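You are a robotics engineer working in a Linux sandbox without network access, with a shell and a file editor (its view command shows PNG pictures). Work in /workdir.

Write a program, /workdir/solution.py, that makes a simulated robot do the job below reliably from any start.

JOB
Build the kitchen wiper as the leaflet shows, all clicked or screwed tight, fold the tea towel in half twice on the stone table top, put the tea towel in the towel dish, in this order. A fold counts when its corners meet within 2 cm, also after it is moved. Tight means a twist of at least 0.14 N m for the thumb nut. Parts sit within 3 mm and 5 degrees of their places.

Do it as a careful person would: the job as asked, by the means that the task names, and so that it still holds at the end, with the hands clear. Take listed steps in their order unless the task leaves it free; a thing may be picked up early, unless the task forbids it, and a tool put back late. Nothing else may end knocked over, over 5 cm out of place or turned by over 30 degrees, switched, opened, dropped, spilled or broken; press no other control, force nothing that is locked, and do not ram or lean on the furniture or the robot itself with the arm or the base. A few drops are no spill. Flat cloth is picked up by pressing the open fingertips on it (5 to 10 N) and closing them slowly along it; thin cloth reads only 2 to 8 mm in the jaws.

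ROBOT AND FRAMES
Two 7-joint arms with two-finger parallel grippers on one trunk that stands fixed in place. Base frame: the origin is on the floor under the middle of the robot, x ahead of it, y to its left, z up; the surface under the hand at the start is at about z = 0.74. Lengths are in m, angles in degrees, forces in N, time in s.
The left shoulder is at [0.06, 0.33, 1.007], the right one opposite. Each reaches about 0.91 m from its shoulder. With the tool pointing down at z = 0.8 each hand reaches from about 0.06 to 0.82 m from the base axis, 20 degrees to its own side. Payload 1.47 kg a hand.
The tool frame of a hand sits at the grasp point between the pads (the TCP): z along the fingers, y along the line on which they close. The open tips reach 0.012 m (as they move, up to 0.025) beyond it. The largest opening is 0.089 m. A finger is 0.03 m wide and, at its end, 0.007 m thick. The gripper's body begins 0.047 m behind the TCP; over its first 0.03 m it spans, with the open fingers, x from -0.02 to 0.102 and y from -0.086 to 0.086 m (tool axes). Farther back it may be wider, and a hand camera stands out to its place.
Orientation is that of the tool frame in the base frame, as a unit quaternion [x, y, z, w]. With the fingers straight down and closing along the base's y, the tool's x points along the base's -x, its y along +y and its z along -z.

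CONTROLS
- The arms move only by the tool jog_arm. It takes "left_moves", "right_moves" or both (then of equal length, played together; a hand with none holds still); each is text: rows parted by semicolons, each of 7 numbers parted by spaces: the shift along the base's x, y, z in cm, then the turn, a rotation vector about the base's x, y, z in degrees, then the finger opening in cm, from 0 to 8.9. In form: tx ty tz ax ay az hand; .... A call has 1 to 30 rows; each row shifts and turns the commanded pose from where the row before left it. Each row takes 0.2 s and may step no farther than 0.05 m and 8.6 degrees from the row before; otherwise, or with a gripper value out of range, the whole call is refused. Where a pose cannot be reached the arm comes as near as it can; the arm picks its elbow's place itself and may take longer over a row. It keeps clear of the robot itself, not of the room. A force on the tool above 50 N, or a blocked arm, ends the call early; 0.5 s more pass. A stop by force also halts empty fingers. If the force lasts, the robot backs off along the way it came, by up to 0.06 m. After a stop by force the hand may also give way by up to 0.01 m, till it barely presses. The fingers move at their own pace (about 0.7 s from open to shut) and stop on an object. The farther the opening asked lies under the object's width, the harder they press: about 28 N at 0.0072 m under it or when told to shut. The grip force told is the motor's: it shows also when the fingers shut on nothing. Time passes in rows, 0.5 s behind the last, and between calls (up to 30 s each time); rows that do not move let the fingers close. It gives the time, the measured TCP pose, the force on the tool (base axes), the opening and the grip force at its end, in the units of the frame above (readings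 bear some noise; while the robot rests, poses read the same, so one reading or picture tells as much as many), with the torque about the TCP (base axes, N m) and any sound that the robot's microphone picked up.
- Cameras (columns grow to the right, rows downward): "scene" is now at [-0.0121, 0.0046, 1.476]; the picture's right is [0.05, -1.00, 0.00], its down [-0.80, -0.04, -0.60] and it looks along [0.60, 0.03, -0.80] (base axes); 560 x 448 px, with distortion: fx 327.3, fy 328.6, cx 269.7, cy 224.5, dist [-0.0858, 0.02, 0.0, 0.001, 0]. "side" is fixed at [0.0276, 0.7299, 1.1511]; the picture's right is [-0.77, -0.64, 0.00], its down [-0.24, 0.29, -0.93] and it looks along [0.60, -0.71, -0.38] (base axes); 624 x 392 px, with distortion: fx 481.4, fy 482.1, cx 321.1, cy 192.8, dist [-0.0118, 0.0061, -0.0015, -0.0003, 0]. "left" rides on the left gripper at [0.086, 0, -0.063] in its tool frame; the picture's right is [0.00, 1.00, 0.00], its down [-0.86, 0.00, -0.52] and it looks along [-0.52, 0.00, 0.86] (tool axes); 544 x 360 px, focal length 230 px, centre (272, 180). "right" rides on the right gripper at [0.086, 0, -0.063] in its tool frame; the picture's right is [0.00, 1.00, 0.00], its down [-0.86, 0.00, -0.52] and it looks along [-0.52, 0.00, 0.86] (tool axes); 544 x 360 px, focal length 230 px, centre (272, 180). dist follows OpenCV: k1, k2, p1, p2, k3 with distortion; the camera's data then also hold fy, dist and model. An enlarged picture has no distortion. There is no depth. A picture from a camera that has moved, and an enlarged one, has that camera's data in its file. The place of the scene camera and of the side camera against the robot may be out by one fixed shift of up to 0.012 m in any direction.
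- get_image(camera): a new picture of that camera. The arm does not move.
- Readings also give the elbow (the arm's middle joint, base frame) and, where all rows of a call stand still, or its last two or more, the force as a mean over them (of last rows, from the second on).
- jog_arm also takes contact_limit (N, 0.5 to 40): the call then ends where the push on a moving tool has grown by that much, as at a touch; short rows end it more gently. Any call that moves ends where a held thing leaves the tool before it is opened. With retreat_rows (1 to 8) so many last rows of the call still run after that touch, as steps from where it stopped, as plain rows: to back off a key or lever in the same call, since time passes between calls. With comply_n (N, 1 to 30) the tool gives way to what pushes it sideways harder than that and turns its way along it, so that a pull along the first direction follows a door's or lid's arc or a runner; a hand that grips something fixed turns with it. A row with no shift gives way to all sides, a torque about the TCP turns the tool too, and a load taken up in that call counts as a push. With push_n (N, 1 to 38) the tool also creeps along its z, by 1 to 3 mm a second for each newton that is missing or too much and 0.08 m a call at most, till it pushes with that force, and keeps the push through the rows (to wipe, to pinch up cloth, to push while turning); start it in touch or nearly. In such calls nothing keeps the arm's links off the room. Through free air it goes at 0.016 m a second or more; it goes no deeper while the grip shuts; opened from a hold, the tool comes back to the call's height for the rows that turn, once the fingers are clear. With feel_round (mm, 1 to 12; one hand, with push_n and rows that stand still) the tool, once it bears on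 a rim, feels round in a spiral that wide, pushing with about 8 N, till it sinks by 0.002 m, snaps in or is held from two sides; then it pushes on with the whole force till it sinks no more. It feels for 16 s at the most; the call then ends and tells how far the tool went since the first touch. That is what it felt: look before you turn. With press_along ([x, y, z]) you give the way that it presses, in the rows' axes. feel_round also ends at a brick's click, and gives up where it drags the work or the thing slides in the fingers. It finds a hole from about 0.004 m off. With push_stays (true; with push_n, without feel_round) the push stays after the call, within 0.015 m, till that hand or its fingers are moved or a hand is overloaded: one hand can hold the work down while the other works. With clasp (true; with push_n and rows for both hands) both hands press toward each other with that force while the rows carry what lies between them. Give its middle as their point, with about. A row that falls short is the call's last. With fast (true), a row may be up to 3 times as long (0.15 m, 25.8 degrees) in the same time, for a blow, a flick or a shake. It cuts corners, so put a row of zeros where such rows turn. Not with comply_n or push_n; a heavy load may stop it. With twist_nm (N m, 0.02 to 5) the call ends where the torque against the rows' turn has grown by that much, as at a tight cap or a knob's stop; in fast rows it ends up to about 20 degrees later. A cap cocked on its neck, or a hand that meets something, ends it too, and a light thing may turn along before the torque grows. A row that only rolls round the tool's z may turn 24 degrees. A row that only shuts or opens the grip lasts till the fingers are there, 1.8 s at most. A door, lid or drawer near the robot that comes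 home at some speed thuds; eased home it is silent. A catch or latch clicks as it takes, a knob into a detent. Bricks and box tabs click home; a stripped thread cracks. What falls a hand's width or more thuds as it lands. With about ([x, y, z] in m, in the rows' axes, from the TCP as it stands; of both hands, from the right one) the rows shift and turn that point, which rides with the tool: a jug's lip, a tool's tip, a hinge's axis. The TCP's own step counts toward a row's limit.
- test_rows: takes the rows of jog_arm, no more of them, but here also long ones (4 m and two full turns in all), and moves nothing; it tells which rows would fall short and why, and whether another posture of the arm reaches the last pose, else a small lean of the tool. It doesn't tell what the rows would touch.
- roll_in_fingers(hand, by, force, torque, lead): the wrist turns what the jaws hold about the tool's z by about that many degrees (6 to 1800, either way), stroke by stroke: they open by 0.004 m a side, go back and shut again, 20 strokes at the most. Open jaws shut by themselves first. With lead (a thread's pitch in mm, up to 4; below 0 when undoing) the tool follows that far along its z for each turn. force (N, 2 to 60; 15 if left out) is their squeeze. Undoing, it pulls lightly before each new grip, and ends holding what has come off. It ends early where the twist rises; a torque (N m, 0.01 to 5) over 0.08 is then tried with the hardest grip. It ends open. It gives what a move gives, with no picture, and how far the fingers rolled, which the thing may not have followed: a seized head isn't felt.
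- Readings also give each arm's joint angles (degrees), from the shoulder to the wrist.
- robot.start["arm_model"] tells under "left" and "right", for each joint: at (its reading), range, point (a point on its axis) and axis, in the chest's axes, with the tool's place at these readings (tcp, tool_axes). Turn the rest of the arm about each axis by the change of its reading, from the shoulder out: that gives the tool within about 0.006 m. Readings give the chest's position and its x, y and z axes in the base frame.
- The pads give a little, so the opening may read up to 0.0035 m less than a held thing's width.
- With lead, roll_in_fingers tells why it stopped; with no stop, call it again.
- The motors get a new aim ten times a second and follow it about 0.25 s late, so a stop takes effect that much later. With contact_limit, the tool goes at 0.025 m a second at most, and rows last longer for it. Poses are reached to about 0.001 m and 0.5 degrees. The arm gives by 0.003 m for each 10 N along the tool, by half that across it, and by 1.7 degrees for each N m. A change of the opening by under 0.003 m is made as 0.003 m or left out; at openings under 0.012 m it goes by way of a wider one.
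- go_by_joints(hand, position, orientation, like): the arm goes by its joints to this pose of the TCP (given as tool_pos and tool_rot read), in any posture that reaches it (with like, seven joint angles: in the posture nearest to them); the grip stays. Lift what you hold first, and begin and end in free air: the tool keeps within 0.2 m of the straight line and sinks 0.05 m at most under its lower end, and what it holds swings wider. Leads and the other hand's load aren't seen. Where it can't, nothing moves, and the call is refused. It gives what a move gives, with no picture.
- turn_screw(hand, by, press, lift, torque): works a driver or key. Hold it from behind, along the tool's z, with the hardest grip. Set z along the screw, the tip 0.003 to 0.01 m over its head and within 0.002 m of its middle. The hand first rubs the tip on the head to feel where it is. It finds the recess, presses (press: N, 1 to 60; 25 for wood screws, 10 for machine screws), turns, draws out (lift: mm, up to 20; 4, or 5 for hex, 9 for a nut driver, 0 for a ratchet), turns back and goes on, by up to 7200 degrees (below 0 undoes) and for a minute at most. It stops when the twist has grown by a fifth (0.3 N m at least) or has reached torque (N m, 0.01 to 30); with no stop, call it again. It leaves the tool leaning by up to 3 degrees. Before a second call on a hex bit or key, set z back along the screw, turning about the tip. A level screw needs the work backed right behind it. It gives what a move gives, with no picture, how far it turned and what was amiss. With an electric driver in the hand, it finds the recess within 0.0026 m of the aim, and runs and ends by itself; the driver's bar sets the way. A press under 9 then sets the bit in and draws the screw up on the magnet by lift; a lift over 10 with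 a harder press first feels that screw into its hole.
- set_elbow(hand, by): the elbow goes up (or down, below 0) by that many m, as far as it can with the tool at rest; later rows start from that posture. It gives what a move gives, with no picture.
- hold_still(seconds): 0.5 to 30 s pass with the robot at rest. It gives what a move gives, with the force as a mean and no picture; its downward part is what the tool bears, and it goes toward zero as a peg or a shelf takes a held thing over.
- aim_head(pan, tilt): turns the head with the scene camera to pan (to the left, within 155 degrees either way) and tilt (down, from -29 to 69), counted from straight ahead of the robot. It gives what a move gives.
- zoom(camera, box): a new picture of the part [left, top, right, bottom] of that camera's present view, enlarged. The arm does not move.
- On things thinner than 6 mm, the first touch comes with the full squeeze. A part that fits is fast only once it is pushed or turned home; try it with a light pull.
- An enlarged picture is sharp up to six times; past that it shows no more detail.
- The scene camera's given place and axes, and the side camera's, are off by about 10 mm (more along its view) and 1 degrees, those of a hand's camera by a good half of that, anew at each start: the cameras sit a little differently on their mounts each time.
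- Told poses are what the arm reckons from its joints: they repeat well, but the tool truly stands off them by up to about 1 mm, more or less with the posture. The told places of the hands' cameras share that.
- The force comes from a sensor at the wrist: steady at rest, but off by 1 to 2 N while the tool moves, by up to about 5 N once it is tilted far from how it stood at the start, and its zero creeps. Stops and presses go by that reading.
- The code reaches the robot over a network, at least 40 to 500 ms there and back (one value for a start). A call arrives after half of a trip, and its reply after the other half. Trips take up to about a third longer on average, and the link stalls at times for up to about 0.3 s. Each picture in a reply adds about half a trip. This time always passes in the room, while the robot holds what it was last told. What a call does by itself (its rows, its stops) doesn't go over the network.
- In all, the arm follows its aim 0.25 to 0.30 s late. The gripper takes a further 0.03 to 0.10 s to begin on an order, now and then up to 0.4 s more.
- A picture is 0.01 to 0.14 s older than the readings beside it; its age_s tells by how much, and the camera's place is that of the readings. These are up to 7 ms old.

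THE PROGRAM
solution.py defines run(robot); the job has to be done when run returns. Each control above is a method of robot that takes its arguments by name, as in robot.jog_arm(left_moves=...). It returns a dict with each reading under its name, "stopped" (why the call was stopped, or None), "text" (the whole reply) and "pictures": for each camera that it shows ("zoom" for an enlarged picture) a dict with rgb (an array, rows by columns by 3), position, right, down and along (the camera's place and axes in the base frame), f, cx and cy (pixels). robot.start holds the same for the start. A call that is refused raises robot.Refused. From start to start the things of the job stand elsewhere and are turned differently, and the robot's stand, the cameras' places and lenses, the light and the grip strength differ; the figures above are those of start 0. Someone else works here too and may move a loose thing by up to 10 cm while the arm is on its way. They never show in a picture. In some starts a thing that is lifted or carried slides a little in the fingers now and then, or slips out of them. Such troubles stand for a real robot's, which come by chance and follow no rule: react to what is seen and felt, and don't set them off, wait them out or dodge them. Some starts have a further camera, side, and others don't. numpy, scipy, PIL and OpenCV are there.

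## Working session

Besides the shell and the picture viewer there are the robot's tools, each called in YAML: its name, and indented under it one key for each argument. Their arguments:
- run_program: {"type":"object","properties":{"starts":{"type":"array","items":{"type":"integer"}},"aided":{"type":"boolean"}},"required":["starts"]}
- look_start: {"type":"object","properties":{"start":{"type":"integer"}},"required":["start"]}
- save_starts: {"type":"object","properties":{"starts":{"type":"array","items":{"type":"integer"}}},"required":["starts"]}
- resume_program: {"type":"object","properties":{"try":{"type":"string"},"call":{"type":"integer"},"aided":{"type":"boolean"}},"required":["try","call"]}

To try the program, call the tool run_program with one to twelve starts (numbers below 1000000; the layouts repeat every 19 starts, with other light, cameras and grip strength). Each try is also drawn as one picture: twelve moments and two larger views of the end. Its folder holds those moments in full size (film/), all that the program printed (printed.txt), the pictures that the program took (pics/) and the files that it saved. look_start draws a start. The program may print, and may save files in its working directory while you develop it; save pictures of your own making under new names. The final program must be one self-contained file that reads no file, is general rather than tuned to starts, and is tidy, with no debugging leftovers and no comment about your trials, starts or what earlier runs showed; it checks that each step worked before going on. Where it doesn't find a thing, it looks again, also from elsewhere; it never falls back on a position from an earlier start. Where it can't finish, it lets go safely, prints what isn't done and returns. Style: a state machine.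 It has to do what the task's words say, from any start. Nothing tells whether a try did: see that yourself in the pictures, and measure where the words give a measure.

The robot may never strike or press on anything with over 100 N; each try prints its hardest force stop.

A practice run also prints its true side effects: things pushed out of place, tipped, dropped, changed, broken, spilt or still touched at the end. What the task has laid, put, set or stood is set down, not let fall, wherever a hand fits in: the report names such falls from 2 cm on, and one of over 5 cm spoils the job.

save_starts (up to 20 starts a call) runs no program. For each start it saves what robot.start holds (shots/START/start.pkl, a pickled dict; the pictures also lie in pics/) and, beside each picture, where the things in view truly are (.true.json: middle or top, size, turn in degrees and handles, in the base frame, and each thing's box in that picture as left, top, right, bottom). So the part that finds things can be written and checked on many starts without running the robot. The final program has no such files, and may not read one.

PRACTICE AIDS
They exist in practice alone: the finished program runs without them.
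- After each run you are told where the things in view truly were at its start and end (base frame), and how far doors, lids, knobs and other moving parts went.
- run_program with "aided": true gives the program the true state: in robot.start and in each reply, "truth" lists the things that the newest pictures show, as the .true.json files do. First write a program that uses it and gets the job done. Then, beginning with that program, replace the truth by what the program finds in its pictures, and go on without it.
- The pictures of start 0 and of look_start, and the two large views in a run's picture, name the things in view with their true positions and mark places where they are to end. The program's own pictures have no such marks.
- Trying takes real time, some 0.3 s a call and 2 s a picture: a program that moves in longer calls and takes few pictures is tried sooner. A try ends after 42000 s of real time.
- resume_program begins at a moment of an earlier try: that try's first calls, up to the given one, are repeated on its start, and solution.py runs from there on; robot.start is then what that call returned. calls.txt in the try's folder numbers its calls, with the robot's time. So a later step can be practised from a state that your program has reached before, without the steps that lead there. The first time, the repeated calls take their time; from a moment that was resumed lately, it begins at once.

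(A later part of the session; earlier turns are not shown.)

```bash
cd /workdir/dev; cat p72_fold.py
```

```text
# ---------------------------------------------------------------- folding the tea towel

CORNER_INSET = 0.02
SHORT_INSET, LONG_INSET = 28, 18  # mm from a corner to a pinch, along the edge
RIDGE_OPENING, RIDGE_PITCH, RIDGE_HEIGHT = 0.05, 12, 0.007
SCOOP_OPENING, SCOOP_BITE, TAIL = 0.04, 0.026, 0.157
DISH_FLOOR, DISH_WALL, OVERHANG, CELL = 0.004, 0.017, 0.085, 0.005
MAX_TOWS, MAX_STROKES, MAX_SCOOPS = 6, 12, 4
TRIED = np.array([0, 1, 3, 6, 10, 16, 25, 40, 60, 90])


def cells(points):
    """Where points lie in the map of the table."""
    return tuple(np.moveaxis(np.clip((points[..., :2] + (0, 1)) / CELL, 0, (259, 399)).astype(int), -1, 0))


def lays_from(holds, sides=(-90,), **style):
    """Lays in all directions; `sides` are their courses, counted from the line between the hands."""
    return [Lay(hold, np.zeros(3), hold.line + turn + side, hold.line + turn, **style)
            for hold in holds for turn in np.arange(-180, 180, 15) - wrap(hold.line, 15) for side in sides]


class Folder:
    """Knows how the towel is spread, folded and put away."""

    def __init__(self, hands):
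        self.hands, self.bench, self.body = hands, hands.bench, hands.body
        self.fingers = ClothHands(hands)
        self.arm = hands.body.right
        self.place = self.free = None
        self.folds, self.crease = 0, None
        self.tugs = self.tows = self.scoops = self.spreadings = 0
        self.strokes, self.is_tucked = [], False
        self.chance = np.random.default_rng(0)

    @property
    def cloth(self):
        return self.fingers.cloth

    def views_of(self, place):
        """Pictures of a place from two sides, each taken from as near as the right hand gets."""
        lookouts = []
        for offset in (-0.12, 0.06):
            over = at_height(place, 1.06) + offset * heading(90)
            beyond = max(0.0, distance(over, self.arm.shoulder) - 0.6)
            azimuth = self.arm.azimuth(over)
            lean = lean_towards(azimuth, min(30.0, beyond / 0.006))
            lookouts.append(tool_frame(over - beyond * heading(azimuth), max(90.0, azimuth + 50), lean))
        return self.hands.tour(self.arm, lookouts)

    def cloth_in(self, views, place):
        """The towel as the views show it round a place, or None."""
        bench = self.bench
        low, high = np.maximum(place[:2] - 0.4, (bench.front - 0.1, -1)), place[:2] + 0.4
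        plan = functools.reduce(Plan.take_in, [Plan(view, low, high, CLOTH_Z + 2 * MM * self.folds, MM, bench.blinds) for view in views])
        dark = plan.under(bench.dish.frame.world(1.3 * DISH_SOLID))
        dark[:max(0, round((bench.front - low[0]) / MM))] = True
        patches = blobs(towel_mask(plan, dark) & plan.seen, 0.005 / MM ** 2)
        return Cloth(plan, max(patches, key=np.sum)) if patches else None

    def look(self):
        """Find the towel where it was left, or else anywhere on the table."""
        bench = self.bench
        middle = bench.front + 0.2
        places = [bench.towel.mean(axis=0) if self.place is None else self.place,
                  *(np.array([middle, y, TABLE_Z]) for y in (0.0, -0.35, 0.2))]
        for place in places:
            for _ in range(3):
                cloth = self.cloth_in(self.views_of(place), place)
                if cloth and distance(cloth.middle, place) < (0.12 if cloth.is_all_seen else 0.02):
                    self.fingers.false_alarm &= distance(cloth.middle, place) < 0.004
                    self.fingers.cloth, self.place = cloth, cloth.middle
                    self.map_table()
                    seen(self.body, cloth)
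                    return
                if cloth is None:
                    break
                place = cloth.middle
        raise Lost("the tea towel was not found")

    def find_dish(self):
        self.bench.dish = find_dish(self.views_of(self.bench.dish.middle), self.bench)

    def map_table(self):
        """Note what the hands have to keep clear of, and where there is room for cloth."""
        leaflet, free = self.bench.leaflet, np.ones((260, 400), bool)
        self.fingers.obstacles = self.bench.obstacles(towel=False)
        free[cells(np.vstack([self.fingers.obstacles, leaflet.sheet(60, 45) + 0.05 * leaflet.foot.axes[:, 0]]))] = False
        self.free = ndimage.distance_transform_edt(free) > 0.03 / CELL

    def has_room(self, points, overhang=np.inf):
        """For each row of points, whether cloth can lie on all of them."""
        x, y = points[..., 0], points[..., 1]
        return (self.free[cells(points)] & (x > self.bench.front - overhang) & (y < self.bench.left_end)).all(axis=-1)

    def best_lay(self, kinds, width, best_course=None):
        """The cheapest way to lay the towel on a free place; `kinds` are the lays to choose from, wherever they end."""
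        ends = np.stack(np.meshgrid(self.bench.front + np.arange(0.03, 0.5, 0.015), np.arange(-0.3, 0.3, 0.03),
                                    TABLE_Z + LANDING), axis=-1).reshape(-1, 3)
        lays = []
        for kind in kinds:
            prints = kind.footprint(width) - kind.end + ends[:, None]
            costs = (self.middle_cost(prints) + abs(kind.line - kind.hold.line) / 180 + sum(pinch.cost for pinch in kind.hold.pinches) / 3
                     + (0 if best_course is None else abs(wrap(kind.course - best_course)) / 30))
            usable = np.flatnonzero(self.has_room(prints, OVERHANG * kind.unrolls) & replace(kind, end=ends).may_reach())
            lays += [(costs[index], replace(kind, end=ends[index])) for index in usable[np.argsort(costs[usable])][TRIED[TRIED < len(usable)]]]
        for count, (_, lay) in enumerate(sorted(lays, key=lambda option: option[0])):
            stages = lay.stages(lay.hold.span)
            if (all(self.fingers.is_passable(lay.hold.way(*part)) for part in (stages[-1:], stages[:1], stages, lay.lift))
                    and (not lay.unrolls or lay.lands_upright())
                    and all(self.fingers.can_come(arm, lay.hold.poses(stages[-1])) for arm in lay.hold.arms)):
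                log("  lay", lay.end, round(lay.course), round(lay.line - lay.hold.line), "tried", count)
                self.place = lay.footprint(width).mean(axis=0)
                self.tugs = self.tows = 0
                self.strokes, self.is_tucked = [], False
                return lay
        return None

    def middle_cost(self, prints):
        """How far each footprint is from where both hands reach it well."""
        middles = prints.mean(axis=1)
        farthest = np.maximum(prints[..., 0].max(axis=1) - 0.68, 0)
        nearest = np.maximum(max(0.33, self.bench.front + 0.03) - prints[..., 0].min(axis=1), 0)
        return np.hypot(middles[:, 0] - 0.52, middles[:, 1]) / 0.15 + farthest / 0.06 + nearest / 0.04

    def pinch_places(self, edge):
        """For both ends of an edge: the nearest place on the outline with room to pinch, the pinch's tip and its ridge."""
        cloth, places = self.cloth, []
        for corner, way in zip(edge.ends, (1, -1)):
            for inset in range(SHORT_INSET if edge.is_short else LONG_INSET, 65, 5):
                index = (corner.index + way * inset) % len(cloth.outline)
                along = fitted_line(cloth.along(index, -12 * way, 25 * way))[1] * way
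                frame = Frame.level(cloth.outline[index], bearing(along))
                if cloth.plan.sample(cloth.mask, frame.world(block((-11, 0, 11), (6, 30, FLAP / MM + 24), (0,)))).all():
                    break
            places.append((index, frame.world([0, FLAP, 0]), frame.yaw))
        return list(zip(*places))

    def spread(self, edge):
        """Hang the towel from the ends of an edge and draw it flat onto the table; returns whether the hands can."""
        places, tips, ridges = self.pinch_places(edge)
        slack = 0.003 + edge.is_whole * np.clip(edge.length - edge.seen_length, 0.0, 0.025)
        holds = [Hold(list(pair), bearing(tips[1] - tips[0]), self.cloth.length_between(*places), edge.depth - FLAP - PINCH_OPENING / 2, slack)
                 for pair in self.fingers.pairs(tips, ridges)]
        kinds = lays_from(holds, outside=max(self.bench.front - 0.06, 0.195))
        lay = self.best_lay([kind for kind in kinds if abs(wrap(kind.course)) < 35], edge.seen_length, 0)
        if lay:
            self.spreadings += 1
            self.fingers.take(lay.hold)
            self.fingers.hang_and_lay(lay)
            self.fingers.unroll(lay)
        return bool(lay)

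    def tug(self, edge):
        """Pull at one end of a whole edge that falls short, and at the other one the next time; returns whether it did."""
        if not edge.is_whole or edge.length - edge.seen_length < 0.012 or self.tugs >= 2 or self.cloth.lies_open > 0.8:
            return False
        self.tugs += 1
        corner = edge.ends[self.tugs % 2]
        start = corner.inside(0.022)
        end = start - 0.08 * (corner.backward if self.tugs % 2 else corner.onward)
        log("  tug", start, end)
        return self.has_room(self.cloth.outline + end - start) and self.fingers.slide((start, end), thickness=0.03)

    @property
    def overhangs(self):
        return self.cloth.outline[:, 0].min() < self.bench.front + 0.003

    def tow_strokes(self):
        """Ways to draw the towel by a point near its border: start, end, and the turn by which it swings in behind."""
        cloth, strokes = self.cloth, []
        points = [*cloth.outline[::70], *(bend.pos for bend in cloth.bends)]
        for point, angle, length in itertools.product(points, range(-90, 91, 18), (0.06, 0.1, 0.15, 0.21, 0.28)):
            start = point + 0.035 * unit(cloth.middle - point)
            lever = distance(start, cloth.middle)
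            fading = math.exp(-length * lever / (lever ** 2 + 0.15 * cloth.area))
            turn = angle - 2 * math.degrees(math.atan(fading * math.tan(math.radians(angle / 2))))
            strokes.append((start, start + length * heading(bearing(start - cloth.middle) + angle), turn))
        return strokes

    def tow_troubles(self, tows, overhang):
        """What each tow costs by itself. A tow is its start and its end, and the two places and the outline after it."""
        strokes, places, outlines = np.split(tows, (2, 4), axis=1)
        reaches = np.array([np.hypot(*(strokes - arm.shoulder).T[:2]) for arm in self.body.arms])
        possible = (abs(reaches - 0.5) < 0.27).all(axis=1).any(axis=0) & self.has_room(strokes, -0.005) & self.has_room(outlines)
        nearest = np.minimum(outlines[..., 0].min(axis=1) + overhang, places[..., 0].min(axis=1))
        return (0.02 + 0.15 * np.linalg.norm(strokes[:, 1] - strokes[:, 0], axis=1)
                + 3 * np.maximum(self.bench.front + 0.025 - nearest, 0) + ~possible)

    def tow_strains(self, tows, to_spread):
        """How far each tow leaves the two places from where the hands pinch them with ease."""
        places = tows[:, 2:4]
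        left, right = (np.maximum(abs(np.hypot(*(places - arm.shoulder).T[:2]) - 0.5) - 0.17, 0) for arm in self.body.arms)
        strains = right[0] + left[1] if to_spread else np.minimum(right[0] + left[1], left[0] + right[1])
        skews = abs(wrap(np.degrees(np.arctan2(*(places[:, 1] - places[:, 0]).T[:2])), 360 if to_spread else 180))
        return 2 * strains + 0.3 * abs(places[..., 1].mean(axis=1)) + np.maximum(skews - 30, 0) / 300

    def tow(self, places, to_spread=False):
        """Draw the towel to where the hands, side by side, can pinch two places on it; returns whether it did.

        To be spread it needs the first place on the right, and it may hang a little over the table's edge.
        Each stroke is judged together with the best one that could follow it.
        """
        if self.tows >= MAX_TOWS:
            return False
        cloth, strokes = self.cloth, self.tow_strokes()
        outline = np.vstack([cloth.outline[::40], *(bend.pos for bend in cloth.bends)])
        hanging = outline[:, 0] < self.bench.front + 0.003
        outline[hanging, 0] -= min(OVERHANG, (TOWEL_WIDTH * TOWEL_LENGTH - cloth.area) / (0.04 * hanging.sum() + 0.01))
        overhang = OVERHANG * (to_spread and cloth.lies_open > 0.75)
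        moves = [Frame.level(end, turn) @ Frame.level(-start) for start, end, turn in strokes]
        tows = np.array([[start, end, *move.world(np.vstack([places, outline]))] for (start, end, _), move in zip(strokes, moves)])
        troubles, rests = self.tow_troubles(tows, overhang), self.tow_strains(tows, to_spread)
        for index in np.flatnonzero(troubles < 0.5):
            later = moves[index].world(tows[::2])
            rests[index] = min(rests[index], 0.03 + np.min(self.tow_troubles(later, overhang) + self.tow_strains(later, to_spread)))
        for index in np.argsort(troubles + rests)[:400]:
            if self.fingers.slide(strokes[index], thickness=0.012 if cloth.lies_open > 0.8 else 0.04):
                log("  tow", *strokes[index], round(troubles[index], 3), round(rests[index], 3))
                self.tows, self.place = self.tows + 1, moves[index].world(cloth.middle)
                return True
        return False

    def lift_out(self):
        """Lift the towel by any point well inside its outline, and lay it down anew on the free table."""
        cloth, fingers, self.folds = self.cloth, self.fingers, 0
        depths = ndimage.distance_transform_edt(cloth.mask)
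        points = self.chance.permutation(cloth.plan.points(depths > min(45, 0.8 * depths.max())))[:12]
        fingers.obstacles = fingers.obstacles[~self.over_dish(fingers.obstacles, -DISH_WALL)]
        for point, ridge in zip(points, self.chance.uniform(0, 180, len(points))):
            holds = [Hold([pinch], ridge, 0.0, 0.3) for arm in self.body.arms
                     for pinch in fingers.pinches(arm, point, ridge, z=CLOTH_Z + DISH_FLOOR)]
            lay = self.best_lay(lays_from(holds), 0.18)
            if lay:
                fingers.take(lay.hold)
                fingers.hang_and_lay(lay)
                return fingers.release()
        raise Setback("no hand can get at the tea towel")

    def open_up(self):
        """Do the most promising thing to get the crumpled towel open; the longer it takes, the more is left to chance."""
        merits = {edge: edge.merit * (1 + self.chance.random() * max(0, self.spreadings - 2) / 8) for edge in self.cloth.edges}
        edges = sorted(merits, key=merits.get, reverse=True)
        log("  edges", [(round(float(edge.merit), 2), edge.is_short, round(float(edge.seen_length), 3)) for edge in edges])
        good = [edge for edge in edges if merits[edge] > 0.9 * merits[edges[0]]]
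        if not (edges and (self.tug(edges[0]) or any(map(self.spread, good)) or self.tow(self.pinch_places(edges[0])[1], True)
                           or any(map(self.spread, edges[len(good):30])))):
            self.lift_out()

    def slack_lines(self, corners):
        """The edges and diagonals of the spread towel that fall short, worst first, and by how much."""
        lines = [(index, (index + 1) % 4, *((TOWEL_WIDTH, 0.003) if corner.way == 1 else (TOWEL_LENGTH, 0.005)))
                 for index, corner in enumerate(corners)]
        lines += [(index, index + 2, math.hypot(TOWEL_WIDTH, TOWEL_LENGTH), 0.009) for index in (0, 1)]
        slacks = [((first, second), length - distance(corners[first].pos, corners[second].pos), allowed)
                  for first, second, length, allowed in lines]
        log("  slack", [round(1000 * slack, 1) for _, slack, _ in slacks], [round(float(corner.merit), 2) for corner in corners])
        lenience = 1 + min(len(self.strokes), 4) / 3
        return {ends: slack for ends, slack, allowed in sorted(slacks, key=lambda line: line[2] - line[1]) if slack > lenience * allowed}

    def tauten(self, corners, line, slacks):
        """Slide two corners apart until the cloth between them is taut; the one that lies farther in goes farther."""
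        blames = np.array([0.004 + sum(slack for other, slack in slacks.items() if end in other and other != line) for end in line])
        strokes = []
        for (corner, other), share in zip(itertools.permutations([corners[end] for end in line]), blames / blames.sum()):
            start = corner.inside(CORNER_INSET)
            strokes.append((start, start + (share * slacks[line] + 0.003) * unit(corner.pos - other.pos)))
        return self.fingers.slide(*strokes)

    def smooth(self):
        """Tauten the slackest line of the spread towel; returns whether it has one that the hands get at."""
        corners = self.cloth.rectangle()
        slacks = self.slack_lines(corners)
        for line, slack in slacks.items():
            if self.tauten(corners, line, slacks):
                log("  tautened", line)
                self.strokes.append((line, slack))
                return True
        return False

    def can_be_smoothed(self):
        """Whether strokes may get the towel flat. A line that stays short when it is pulled has a corner turned in."""
        if self.cloth.lies_open < (0.65 if self.strokes or self.overhangs else 0.8) or len(self.strokes) >= MAX_STROKES:
            return False
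        corners = self.cloth.rectangle()
        slacks = self.slack_lines(corners)
        self.is_tucked |= any(slacks.get(line, 0.0) > max(before - 0.005, 0.012) for line, before in self.strokes[-1:])
        return not self.is_tucked and (self.overhangs or all(corner.merit for corner in corners))

    def lies_flat(self):
        corners = self.cloth.rectangle()
        return all(corner.merit for corner in corners) and max(self.slack_lines(corners).values(), default=0.0) < 0.01

    def crease_places(self, inset):
        """The places on the spread towel's long middle line at this distance from its short edges, and the line's bearings."""
        corners = self.cloth.rectangle()
        chords = [(first.pos, second.pos) for first, second in zip(corners, corners[1:] + corners[:1]) if first.way == 1]
        return ([(first + second) / 2 + inset * left_of(unit(second - first)) for first, second in chords],
                [bearing(second - first) + 90 for first, second in chords])

    def fold_lengthwise(self):
        """Lift the towel by its long middle line and lay it down doubled; returns whether the hands can."""
        for inset in (0.024, 0.045):
            tips, ridges = self.crease_places(inset)
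            holds = [Hold(list(pair), bearing(tips[1] - tips[0]), TOWEL_LENGTH - 2 * inset, (TOWEL_WIDTH - PINCH_OPENING) / 2)
                     for pair in self.fingers.pairs(tips, ridges)]
            lay = self.best_lay(lays_from(holds, (-90, 90), tilt=45), TOWEL_LENGTH, 180)
            if lay:
                self.fingers.take(lay.hold)
                self.fingers.hang_and_lay(lay)
                self.fingers.release()
                self.folds, self.crease = 1, lay.course
                return True
        return False

    def excess(self):
        """How much wider than a neatly folded towel the outline is; infinite if it has another shape."""
        box = self.cloth.box(self.crease)
        sides = np.linalg.norm(np.roll(box, -1, axis=0) - box, axis=1)
        log("  size", sides * 1000)
        widths, lengths = (sides[1::2], sides[::2]) if self.folds == 1 else (sides[::2], sides[1::2])
        if np.all(abs(lengths - TOWEL_LENGTH / self.folds + 0.006) < 0.018 * self.folds) and widths.min() > 0.11:
            return widths.max() - TOWEL_WIDTH / 2
        return np.inf

    def over_dish(self, points, margin=0.0):
        """For each point, whether it lies within the dish's rim or within a margin round it."""
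        return inside_convex(DISH_SOLID[hull_order(DISH_SOLID[:, :2]), :2], self.bench.dish.frame.local(points)[:, :2], margin)

    @property
    def share_in_dish(self):
        return self.over_dish(self.cloth.outline).mean()

    def best_haul(self, grips, goals, height):
        """The best way to haul the towel to the first goal that allows it; a goal is an end and a course."""
        for (end, course), tilt in itertools.product(goals, HANG_TILTS):
            hauls = [Haul(Hold([pinch], pinch.yaw, 0.0, TAIL), self.bench.front - 0.04, end, course, line, height, tilt)
                     for pinch in grips for line in course + np.arange(-450, 631, 180) if abs(line - pinch.yaw) < 200]
            hauls = [haul for haul in hauls if self.fingers.is_passable(haul.way)]
            if hauls:
                haul = min(hauls, key=lambda haul: haul.cost)
                log("  haul", end, round(course), round(haul.hold.line), round(haul.line), round(haul.cost), "tilt", tilt)
                return haul
        self.folds = 0
        raise Setback("the hand cannot draw the towel over the table's edge")

    def haul_onto_table(self, grips):
        obstacles = self.bench.obstacles(sheet=False, towel=False)
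        ends = np.array([(self.bench.front + 0.21, y, TABLE_Z + TUFT_HEIGHT) for y in (-0.1, -0.05, -0.15, 0, -0.2, 0.05, 0.1)])
        taken = intrudes(obstacles, ends, 0, [block((-220, 40), (-95, 95), (0,))])
        return self.best_haul(grips, [(end, 0.0) for end in ends[~taken]], 0.035)

    def haul(self, haul):
        self.place = haul.end - 0.07 * heading(haul.course)
        self.fingers.hang_and_haul(haul)
        self.fingers.release()
        self.folds, self.crease = 2, haul.course

    def fold_crosswise(self):
        """Gather a ridge across the doubled towel, lift the towel by it and haul it onto the table."""
        fingers = self.fingers
        _, _, first, second = self.cloth.box(self.crease)
        middle, inwards = (first + second) / 2, left_of(unit(first - second))
        crease = self.cloth.border(middle - 0.06 * inwards, -inwards)
        pinches = {pinch.yaw: pinch for pinch in
                   fingers.pinches(self.arm, crease + 0.014 * inwards, bearing(inwards), (RIDGE_PITCH,), RIDGE_OPENING)}
        tip = at_height((crease + middle) / 2, TABLE_Z + RIDGE_HEIGHT)
        haul = self.haul_onto_table([replace(pinch, tip=tip, pitch=0.0) for pinch in pinches.values()])
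        pinch, (grip,) = pinches[haul.hold.line], haul.hold.pinches
        fingers.hover(self.arm, pinch.pose, pinch.opening, alone=True)
        fingers.gather(pinch, 10)
        if not self.arm.holds_something:
            raise Lost("the fingers did not gather the towel")
        self.arm.stay(opening=RIDGE_OPENING)
        self.arm.move(self.arm.aim.raised(0.03))
        fingers.grip_ridge(grip)
        if self.arm.width < 0.003:
            self.folds = 0
            raise Lost("the fingers caught only the upper layer of the towel")
        shot(self.body, "gripped")
        self.scoops = 0
        self.haul(haul)

    def stow(self):
        """Scoop the twice folded towel up by its last crease, and haul it from the table's edge over the rim into the dish."""
        box, dish = self.cloth.box(self.crease + 180), self.bench.dish.frame
        first, second = (box[end] + (TOWEL_LENGTH / 2 - SCOOP_BITE) * unit(box[3 - end] - box[end]) for end in (0, 1))
        tip, ridge = (first + second) / 2, bearing(second - first)
        grips = self.fingers.pinches(self.arm, tip, ridge, opening=SCOOP_OPENING, z=TABLE_Z + 0.006)
        courses = np.clip(wrap(dish.yaw, 180) / 2, -15, 15) + np.array([0, 6, -6, 12, -12])
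        goals = [(dish.pos + 0.07 * heading(course) + (TUFT_HEIGHT + DISH_FLOOR) * UP, course) for course in courses]
        self.fingers.obstacles = self.bench.obstacles(self.bench.dish, towel=False)
        haul = self.best_haul(grips, goals, 0.07)
        self.scoops += 1
        self.fingers.scoop(haul.hold.pinches[0], ridge + 90)
        gaps(self.body, "scooped", haul)
        self.haul(haul)
```

```bash
cd /workdir/dev; cat p71_towel.py
```

```text
# ---------------------------------------------------------------- handling cloth

NO_LEAN = np.zeros(3)
ARM_GAP, MAKE_ROOM, CLOTH_HOVER = 0.135, (0, 9, 18, 27), 0.055
PINCH_OPENING, PINCH_FORCE, PITCHES = 0.035, 8, (0, 7, -7, 14, -14)
LANDING, FLAP = 0.007, 0.03
HANG, HANG_TILTS, HAUL_TILT, TUFT_HEIGHT = 0.23, (0, 15, 30), 30, 0.014


def fingertips(opening):
    """The corners of the fingers' ends, in the tool frame."""
    half = opening / 2 / MM + 7
    return block((-15, 15), (-half, half), (tip_length(opening) / MM,))


def tip_of(tool, opening=0.0):
    """The middle of the fingertips, at the height of their lowest edge."""
    tips = tool.world(fingertips(opening))
    return at_height(tips.mean(axis=0), tips[:, 2].min())


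def tip_frame(tip, yaw, lean=NO_LEAN, opening=0.0):
    tool = tool_frame(np.zeros(3), yaw, lean)
    return tool.shifted(tip - tip_of(tool, opening))


def reaching(arm, tip, yaw, lean, least=0):
    """The pose with shut fingertips at a point, leant outwards as far as the arm needs it; else None."""
    for extra in range(least, 50, 3):
        pose = tip_frame(tip, yaw, lean + lean_towards(arm.azimuth(tip), extra))
        if can_take(arm, pose):
            return pose
        if arm.spare_reach(pose) == -1:
            break
    return None


def arms_gap(stage):
    """The distance between the two arms' middle lines when they have these poses."""
    balls = [arm.balls(pose) for arm, pose in stage.items()]
    return spatial.distance.cdist(*balls).min() if len(balls) == 2 else np.inf


@dataclass
class Pinch:
    """Where and how a hand gathers a ridge of cloth; the ridge runs along `yaw`."""

    arm: Arm
    tip: np.ndarray
    yaw: float
    pitch: float
    opening: float

    @property
    def pose(self):
        return tip_frame(self.tip, self.yaw, lean_towards(self.yaw, self.pitch), self.opening)

    @property
    def cost(self):
        return abs(self.pitch) / 10 + abs(self.arm.roll(self.pose) - 180) / 90


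def near_first(pinches):
    return sorted(pinches, key=lambda pinch: pinch.tip[0])


@dataclass
class Hold:
    """One hand or two on an edge or a crease of the towel.

    A stage of its way is (x, y, z, line, span, tilt): the middle between the fingertips, the bearing
    from the first hand to the second, their distance, and the fingers' lean to the left of that line.
    """

    pinches: list
    line: float
    span: float
    drop: float
    slack: float = 0.008

    @property
    def arms(self):
        return [pinch.arm for pinch in self.pinches]

    @property
    def start(self):
        tips = [pinch.tip for pinch in self.pinches]
        return np.array([*np.mean(tips, axis=0) + 0.03 * UP, self.line, min(distance(tips[0], tips[-1]), self.span), 0.0])

    def poses(self, stage):
        """The hands' poses at a stage, or None if they cannot take it. The nearer one leans out of the other arm's way."""
        line, span, tilt = stage[3:]
        splay = np.clip((0.16 - span) / 0.003, 0, 20) * (len(self.pinches) - 1)
        for room in MAKE_ROOM:
            poses = {}
            for pinch, side in zip(self.pinches, (-1, 1)):
                yaw = line + 180 * round((pinch.yaw - self.line) / 180)
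                offset, lean = side * span / 2 * heading(line), lean_towards(line + 90, tilt) + lean_towards(line, -side * splay)
                poses[pinch.arm] = reaching(pinch.arm, stage[:3] + offset, yaw, lean, room * (offset[0] < 0))
            if not all(poses.values()):
                break
            if arms_gap(poses) > ARM_GAP:
                return poses
        return None

    def way(self, *stages):
        """The poses at short steps through the stages."""
        yield self.poses(stages[0])
        for start, end in zip(stages, stages[1:]):
            count = math.ceil(max(np.linalg.norm((end - start)[:3]) / 0.06, *abs(end - start)[[3, 5]] / 15, 1))
            yield from map(self.poses, np.linspace(start, end, count + 1)[1:])


@dataclass
class Lay:
    """A way to lay hanging cloth down: the hands move along `course` and finish at `end`.

    With `outside`, the cloth is first let down beside the table, at that x, so that the table's edge
    strokes it flat. The pinches, which leave a flap beyond the fingers, are then unrolled at the end.
    """

    hold: Hold
    end: np.ndarray
    course: float
    line: float
    tilt: float = 0.0
    outside: float = None

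    @property
    def unrolls(self):
        return self.outside is not None

    @property
    def unrolling(self):
        return (FLAP + 0.012) * heading(self.course)

    @property
    def hanging(self):
        """Where the hands are when the cloth hangs free."""
        hold, ahead = self.hold, heading(self.course)
        if self.unrolls:
            run = (self.end[..., :1] - self.outside + hold.span / 2 * abs(ahead[1])) / ahead[0]
            return self.end - run * ahead + (hold.drop + 0.05) * UP
        return self.end - (hold.drop + 0.045) * ahead + (hold.drop + 0.015) * UP

    def stages(self, span):
        """From hanging free to landed; a last step back lays the flap beyond the fingers out ahead."""
        if self.unrolls:
            beyond = self.end + (FLAP - 0.02) * (heading(self.course) + 1.15 * UP)
            way = [self.hanging - 0.15 * UP, beyond, self.end - 0.003 * UP]
        else:
            way = [(self.hanging + self.end) / 2, self.end]
        stages = [np.array([*middle, self.line, span, 0.0]) for middle in (self.hanging, *way)]
        stages[-1][5] = self.tilt * np.sign(wrap(self.line - self.course))
        return stages

    def may_reach(self):
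        """For each of many ends, whether the hands' distances from their shoulders leave a chance."""
        hold, chance = self.hold, True
        landing = (self.end + self.unrolling, 0.715) if self.unrolls else (self.end, 0.85)
        for (arm, side), (middles, farthest) in itertools.product(zip(hold.arms, (-1, 1)), (landing, (self.hanging, 0.88))):
            reach = np.hypot(*(middles + side * hold.span / 2 * heading(self.line) - arm.shoulder)[:, :2].T)
            chance &= (NEAREST < reach) & (reach < farthest)
        return chance

    def lands_upright(self):
        poses = self.hold.poses(self.stages(self.hold.span)[-1])
        return all(pose.tilt < 0.5 and can_take(arm, pose.shifted(self.unrolling))
                   for arm, pose in poses.items())

    @property
    def lift(self):
        start = self.hold.start
        hanging = self.stages(start[4])[0]
        risen = start + 0.2 * (hanging - start)
        risen[2] = min(hanging[2], start[2] + 0.15)
        return [start, risen, hanging]

    def footprint(self, width):
        """Points on the place where the cloth will lie."""
        along, across = np.meshgrid(np.linspace(-self.hold.drop, 0.03 + 1.6 * FLAP * self.unrolls, 16),
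                                    np.linspace(-width / 2, width / 2, 16))
        return Frame.level(self.end, self.course).world(np.c_[along.ravel(), across.ravel(), 0 * along.ravel()])


@dataclass
class Haul:
    """A way to lay hanging layers down so that they do not fan out.

    They are let down beside the table, at `outside` along x, and then drawn up over its edge
    along `course`, with the fingertips at `height`. The hand leans the way that it pulls:
    by `tilt` while they hang, and more and more on the way.
    """

    hold: Hold
    outside: float
    end: np.ndarray
    course: float
    line: float
    height: float
    tilt: float

    @property
    def stages(self):
        """From hanging free to landed."""
        ahead, side = heading(self.course), np.sign(wrap(self.line - self.course))
        beside = at_height(self.end - (self.end[0] - self.outside) / ahead[0] * ahead, TABLE_Z)
        arrived = at_height(self.end - 0.6 * (TABLE_Z + self.height - self.end[2]) * ahead, TABLE_Z + self.height)
        way = ((beside + HANG * UP, self.tilt), (beside + self.height * UP, self.tilt), (arrived, HAUL_TILT), (self.end, HAUL_TILT))
        return [np.array([*tip, self.line, 0.0, side * tilt]) for tip, tilt in way]

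    @property
    def lift(self):
        start, risen = self.hold.start, self.hold.start
        risen[2] = TABLE_Z + HANG
        return [start, risen, self.stages[0]]

    @property
    def way(self):
        return self.hold.way(*self.lift, *self.stages[1:])

    @property
    def cost(self):
        """It is best to turn the hand little, and to keep the wrist far from the ends of its turn."""
        strain = max(abs(arm.roll(pose) - 180) for stage in self.way for arm, pose in stage.items())
        return strain + abs(self.line - self.hold.line) / 2


class ClothHands:
    """Pinches, slides, hangs and lays down cloth."""

    def __init__(self, hands):
        self.hands, self.bench, self.body = hands, hands.bench, hands.body
        self.cloth = None
        self.obstacles = None
        self.holders = []
        self.false_alarm = False
        self.pitches = PITCHES

    def is_free(self, stage, opening=0.0):
        """Whether the hands keep clear of each other and of the things on the table."""
        return bool(stage) and arms_gap(stage) > ARM_GAP and all(
            hand_gaps(pose, opening, self.obstacles).min() > 0.008 for pose in stage.values())

    def is_passable(self, way):
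        before = None
        for stage in way:
            if not self.is_free(stage) or (before and any(
                    abs(arm.roll(stage[arm]) - arm.roll(before[arm])) > 90 for arm in stage)):
                return False
            before = stage
        return True

    def can_come(self, arm, stage):
        """Whether a hand gets from its parking place to its pose, and back, while the other one has its own."""
        parking = PARKING[arm.side]
        route = [parking, *self.hands.waypoints(arm, parking, stage[arm].raised(CLOTH_HOVER), TRAVEL_Z), stage[arm]]
        return all(arms_gap({**stage, arm: pose}) > ARM_GAP - 0.01
                   for start, end in zip(route, route[1:]) for pose in arm.poses_between(start, end, 0.04))

    def pinches(self, arm, tip, ridge, pitches=(), opening=PINCH_OPENING, z=CLOTH_Z):
        """The ways in which a hand can pinch at a place, with its camera to either side."""
        found = []
        for turn, sign in ((0, 1), (180, -1)):
            ways = (Pinch(arm, at_height(tip, z), ridge + turn, sign * pitch, opening) for pitch in pitches or self.pitches)
            found += itertools.islice((way for way in ways if can_take(arm, way.pose.raised(CLOTH_HOVER))
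                                       and self.is_free({arm: way.pose}, opening)), 1)
        return sorted(found, key=lambda pinch: pinch.cost)

    def pairs(self, tips, ridges):
        """The ways in which the two hands can pinch at two places, best first."""
        pairs = [pair for arms in (self.body.arms, self.body.arms[::-1])
                 for pair in itertools.product(*map(self.pinches, arms, tips, ridges)) if self.aside(*near_first(pair))]
        return sorted(pairs, key=lambda pair: sum(pinch.cost - 10 * pinch.tip[1] * pinch.arm.shoulder[1] for pinch in pair))

    def aside(self, pinch, other):
        """The pose in which a hand that has pinched leaves room for the other one, or None."""
        tilt = np.clip((0.24 - distance(pinch.tip, other.tip)) / 0.003, 0, 30)
        lean = lean_towards(pinch.yaw, pinch.pitch) + lean_towards(bearing(other.tip - pinch.tip), tilt)
        poses = (reaching(pinch.arm, pinch.tip + 0.008 * UP, pinch.yaw, lean, room) for room in MAKE_ROOM)
        stages = ({pinch.arm: pose, other.arm: other.pose} for pose in poses if pose)
        return next((stage[pinch.arm] for stage in stages if arms_gap(stage) > ARM_GAP and self.can_come(other.arm, stage)), None)

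    def hover(self, arm, pose, opening, alone):
        """Bring a hand over the towel, and make sure that the towel still lies as it was seen."""
        self.hands.go(arm, pose.raised(CLOTH_HOVER), opening, alone)
        cloth, place = self.cloth, at_height(tip_of(pose, opening), CLOTH_Z)
        plan = Plan(self.hands.eyes[arm].look([place], 0.09), place - 0.08, place + 0.08, cloth.plan.z, 2 * MM,
                    self.bench.blinds)
        steep = plan.seen & (plan.slant < 1.2)
        points, green = plan.points(steep), plan.mask("green")[steep]
        inside = cloth.plan.sample(ndimage.binary_erosion(cloth.green, iterations=4), points)
        outside = ~cloth.plan.sample(ndimage.binary_dilation(cloth.mask, iterations=6), points)
        mismatch = np.mean((inside & ~green) | (outside & green))
        log("  hover", round(mismatch, 3))
        if mismatch > 0.22 and not self.false_alarm:
            self.false_alarm = True
            raise Lost("the towel seems to have been moved")

    def touch_down(self, arm, pose, force, thickness=0.012):
        if arm.lower(pose.raised(-0.005), force) > thickness + 0.005:
            raise Lost("the fingers met something on their way to the towel")

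    def pinch(self, pinch):
        """Pinch up the cloth. Fingers that slide over it try again wider and harder, and next time more upright."""
        arm = pinch.arm
        self.gather(pinch, PINCH_FORCE)
        if not arm.holds_something or arm.reading("finger_force") < 12:
            arm.stay(opening=arm.width + 0.012)
            arm.move(arm.aim.raised(0.015))
            self.gather(replace(pinch, opening=pinch.opening + 0.01), 10)
        self.pitches = PITCHES if arm.holds_something else PITCHES[:3]
        self.check_grip([arm], "did not pinch up the towel")

    def gather(self, pinch, force):
        """Press both fingertips evenly on the cloth and shut them along it."""
        arm = pinch.arm
        arm.reach(pinch.pose.raised(0.015), opening=pinch.opening)
        arm.stay(2)
        idle_force, idle_torque = arm.force, arm.torque
        self.touch_down(arm, pinch.pose, 3)
        arm.push(force)
        for _ in range(4):
            tip, load = tip_of(arm.aim, pinch.opening), arm.force - idle_force
            torque = arm.torque - idle_torque - np.cross(tip - arm.aim.pos, load)
            uneven = torque @ heading(pinch.yaw) / max(load[2], 1) / (pinch.opening / 2 + 0.0035)
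            log("  uneven", round(uneven, 2), (tip - pinch.tip) * 1000)
            if abs(uneven) < 0.45:
                break
            turn = turn_by(0.7 * np.clip(uneven, -1, 1) * heading(pinch.yaw))
            arm.move(Frame(tip + turn @ (arm.aim.pos - tip), turn @ arm.aim.axes), push_n=force)
            arm.stay(2, push_n=force)
        arm.shut_slowly(force)
        arm.back_off(0.006)

    def grip_ridge(self, pinch):
        """Put the open fingers round a standing ridge, just over the cloth, and shut them."""
        arm = pinch.arm
        arm.reach(pinch.pose.raised(0.025), opening=pinch.opening)
        if arm.lower(pinch.pose, 5) > 0.005:
            raise Lost("the fingers met something on their way to the towel")
        arm.stay(opening=0.0)
        self.check_grip([arm], "missed the ridge of the towel")

    def scoop(self, pinch, outwards):
        """Hold folded cloth down with one finger, and fold its crease up against that finger with the other."""
        arm = pinch.arm
        tool = tool_frame(np.zeros(3), pinch.yaw, lean_towards(pinch.yaw, pinch.pitch) + lean_towards(outwards + 180, 4))
        side = -np.sign(tool.axes[:, 1] @ heading(outwards))
        openings = np.arange(pinch.opening, 0.0115, -0.004)
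        poses = [tool.shifted(pinch.tip - tool.world([0, side * opening / 2, tip_length(opening)]))
                 for opening in [*openings, 0.006, 0.006]]
        self.hover(arm, poses[0], pinch.opening, alone=True)
        arm.reach(poses[0].raised(0.02))
        self.touch_down(arm, poses[0], 3)
        poses = [pose.raised(arm.pose.pos[2] - poses[0].pos[2]) for pose in poses[1:]]
        self.body.call("jog_arm", **{f"{arm.side}_moves": arm.rows(poses, [*openings, 0.0])})
        arm.aim, arm.opening = poses[-1], 0.0
        self.check_grip([arm], "did not scoop up the towel")
        if not 0.0036 < arm.width < 0.0058:
            raise Lost("the fingers did not catch the four layers of the towel evenly")

    def take(self, hold):
        """Make the pinches of a hold, one hand after the other."""
        first, *others = near_first(hold.pinches)
        self.hover(first.arm, first.pose, first.opening, alone=True)
        self.pinch(first)
        for second in others:
            first.arm.move(self.aside(first, second), step=0.01)
            self.hands.go(second.arm, second.pose.raised(CLOTH_HOVER), second.opening, alone=False)
            self.pinch(second)

    def check_grip(self, arms, failure="lost the towel"):
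        for arm in arms:
            if not arm.holds_something:
                raise Lost(f"the {arm.side} hand {failure}")
            if arm not in self.holders:
                self.holders.append(arm)

    def follow(self, hold, stages, step):
        way = [stage for stage in hold.way(*stages) if stage]
        stopped = self.body.move_together(way, step)["stopped"]
        self.check_grip(hold.arms)
        if stopped or any(np.linalg.norm(arm.pose.pos - goal.pos) > 0.012 for arm, goal in way[-1].items()):
            for arm in hold.arms:
                arm.aim = arm.pose
            raise Setback("the towel did not get where it was carried")

    def stretch(self, hold, stage):
        """Draw the hands apart until the cloth between them is taut; returns their distance."""
        taut = stage.copy()
        taut[4] = hold.span + hold.slack
        self.body.play({arm: [arm.aim] * 2 for arm in hold.arms})
        self.body.move_together([hold.poses(taut) or hold.poses(stage)], 0.001, contact_limit=1.5)
        self.check_grip(hold.arms)
        span = distance(*(tip_of(arm.pose) for arm in hold.arms))
        log("  span", round(span, 4), round(hold.span, 4))
        return span

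    def hang_and_lay(self, lay):
        hold = lay.hold
        self.follow(hold, lay.lift, 0.025)
        span = self.stretch(hold, lay.lift[-1]) if len(hold.pinches) == 2 else 0.0
        shot(self.body, "hang")
        self.follow(hold, lay.stages(span), 0.012)
        shot(self.body, "laid")

    def hang_and_haul(self, haul):
        hold, (arm,) = haul.hold, haul.hold.arms
        self.follow(hold, haul.lift, 0.02)
        arm.stay(5)
        gaps(self.body, "hang", haul)
        self.follow(hold, haul.stages[:2], 0.025)
        shot(self.body, "beside")
        self.follow(hold, haul.stages[1:3], 0.012)
        gaps(self.body, "hauled", haul)
        if arm.lower(hold.poses(haul.stages[3])[arm], 4, 0.012) > 0.008:
            raise Lost("the fingers met something where the towel was to lie")
        gaps(self.body, "landed", haul)

    def unroll(self, lay):
        """Undo the pinches: press on the cloth, and open the fingers while they draw it on."""
        arms, self.holders = lay.hold.arms, []
        for arm in arms:
            arm.lower(arm.aim.raised(-0.008), 2)
        self.body.play({arm: [arm.aim] * 2 for arm in arms}, push_n=5)
        shares = np.linspace(0, 1, 9)[1:]
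        openings = list(np.interp(shares, (0.125, 1), (0.013, PINCH_OPENING + 0.006)))
        moves = {f"{arm.side}_moves": arm.rows([arm.aim.shifted(share * lay.unrolling) for share in shares], openings)
                 for arm in arms}
        self.body.call("jog_arm", push_n=5, **moves)
        for arm in arms:
            arm.aim, arm.opening = arm.pose, openings[-1]
        shot(self.body, "unrolled")
        for arm in arms:
            arm.back_off(0.04)

    def release(self):
        """Open the fingers a little and draw them off the cloth along their length."""
        arms, self.holders = self.holders, []
        for arm in arms:
            arm.opening = arm.width + 0.012
        self.body.play({arm: [arm.aim] for arm in arms})
        for back, up in ((0.035, 0.0), (0.0, 0.03)):
            stage = {arm: arm.within_reach(arm.aim.shifted(up * UP - back * arm.aim.axes[:, 2])) for arm in arms}
            self.body.move_together([stage], 0.01)

    def put_down(self):
        """Lay whatever the hands still hold of the towel on the table, and let go of it."""
        arms = self.holders
        if not arms:
            return
        tip = np.mean([tip_of(arm.aim) for arm in arms], axis=0)
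        if tip[2] > TABLE_Z + 0.03 or tip[0] < self.bench.front:
            over = np.array([self.bench.front + 0.1, np.clip(tip[1], -0.1, 0.1), max(tip[2], TABLE_Z + 0.07)])
            shifts = [at_height(tip, over[2]) - tip, over - tip]
            self.body.move_together([{arm: arm.aim.shifted(shift) for arm in arms} for shift in shifts], 0.02)
            shift = np.array([0.15, 0.0, TABLE_Z + TUFT_HEIGHT - over[2]])
            self.body.move_together([{arm: arm.aim.shifted(shift) for arm in arms}], 0.012, contact_limit=5)
        self.release()

    def presses(self, arm, start, end, turn=0.0):
        """The poses with which shut fingers can slide cloth from one place to another and turn it, with their costs."""
        found = []
        for roll, tilt in itertools.product((180, 120, 240), (0, 15, 30)):
            yaw, lean = arm.azimuth(start) + roll, lean_towards(arm.azimuth(start), tilt)
            poses = [tip_frame(at_height(start, CLOTH_Z), yaw, lean), tip_frame(at_height(end, CLOTH_Z), yaw + turn, lean)]
            if all(can_take(arm, pose.raised(CLOTH_HOVER)) and self.is_free({arm: pose}) for pose in poses):
                found.append((tilt + abs(roll - 180) / 10, arm, *poses))
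        return found if min(start[0], end[0]) > self.bench.front + 0.005 else []

    def slide(self, *strokes, thickness=0.012):
        """Slide places on the towel over the table, each from a start to an end; returns whether the hands can."""
        ways = [way for arms in (self.body.arms, self.body.arms[::-1])
                for way in itertools.product(*(self.presses(arm, *stroke) for arm, stroke in zip(arms, strokes)))]
        for way in sorted(ways, key=lambda way: sum(cost + 50 * distance(pose.pos, arm.shoulder) for cost, arm, pose, _ in way)):
            stage = {arm: start for _, arm, start, _ in way}
            if arms_gap(stage) > ARM_GAP + 0.02 and all(self.can_come(arm, stage) for arm in stage):
                break
        else:
            return False
        for index, (_, arm, start, _) in enumerate(way):
            self.hover(arm, start, 0.0, alone=index == 0)
        for _, arm, start, _ in way:
            arm.reach(start.raised(thickness + 0.003))
            self.touch_down(arm, start, 2, thickness)
        self.body.play({arm: [arm.aim] * 2 for _, arm, _, _ in way}, push_n=4)
        self.body.move_together([{arm: end.shifted(arm.aim.pos - start.pos) for _, arm, start, end in way}],
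                                0.004 if len(way) == 2 else 0.01, push_n=4)
        for _, arm, _, _ in way:
            arm.back_off(0.04)
        return True
```

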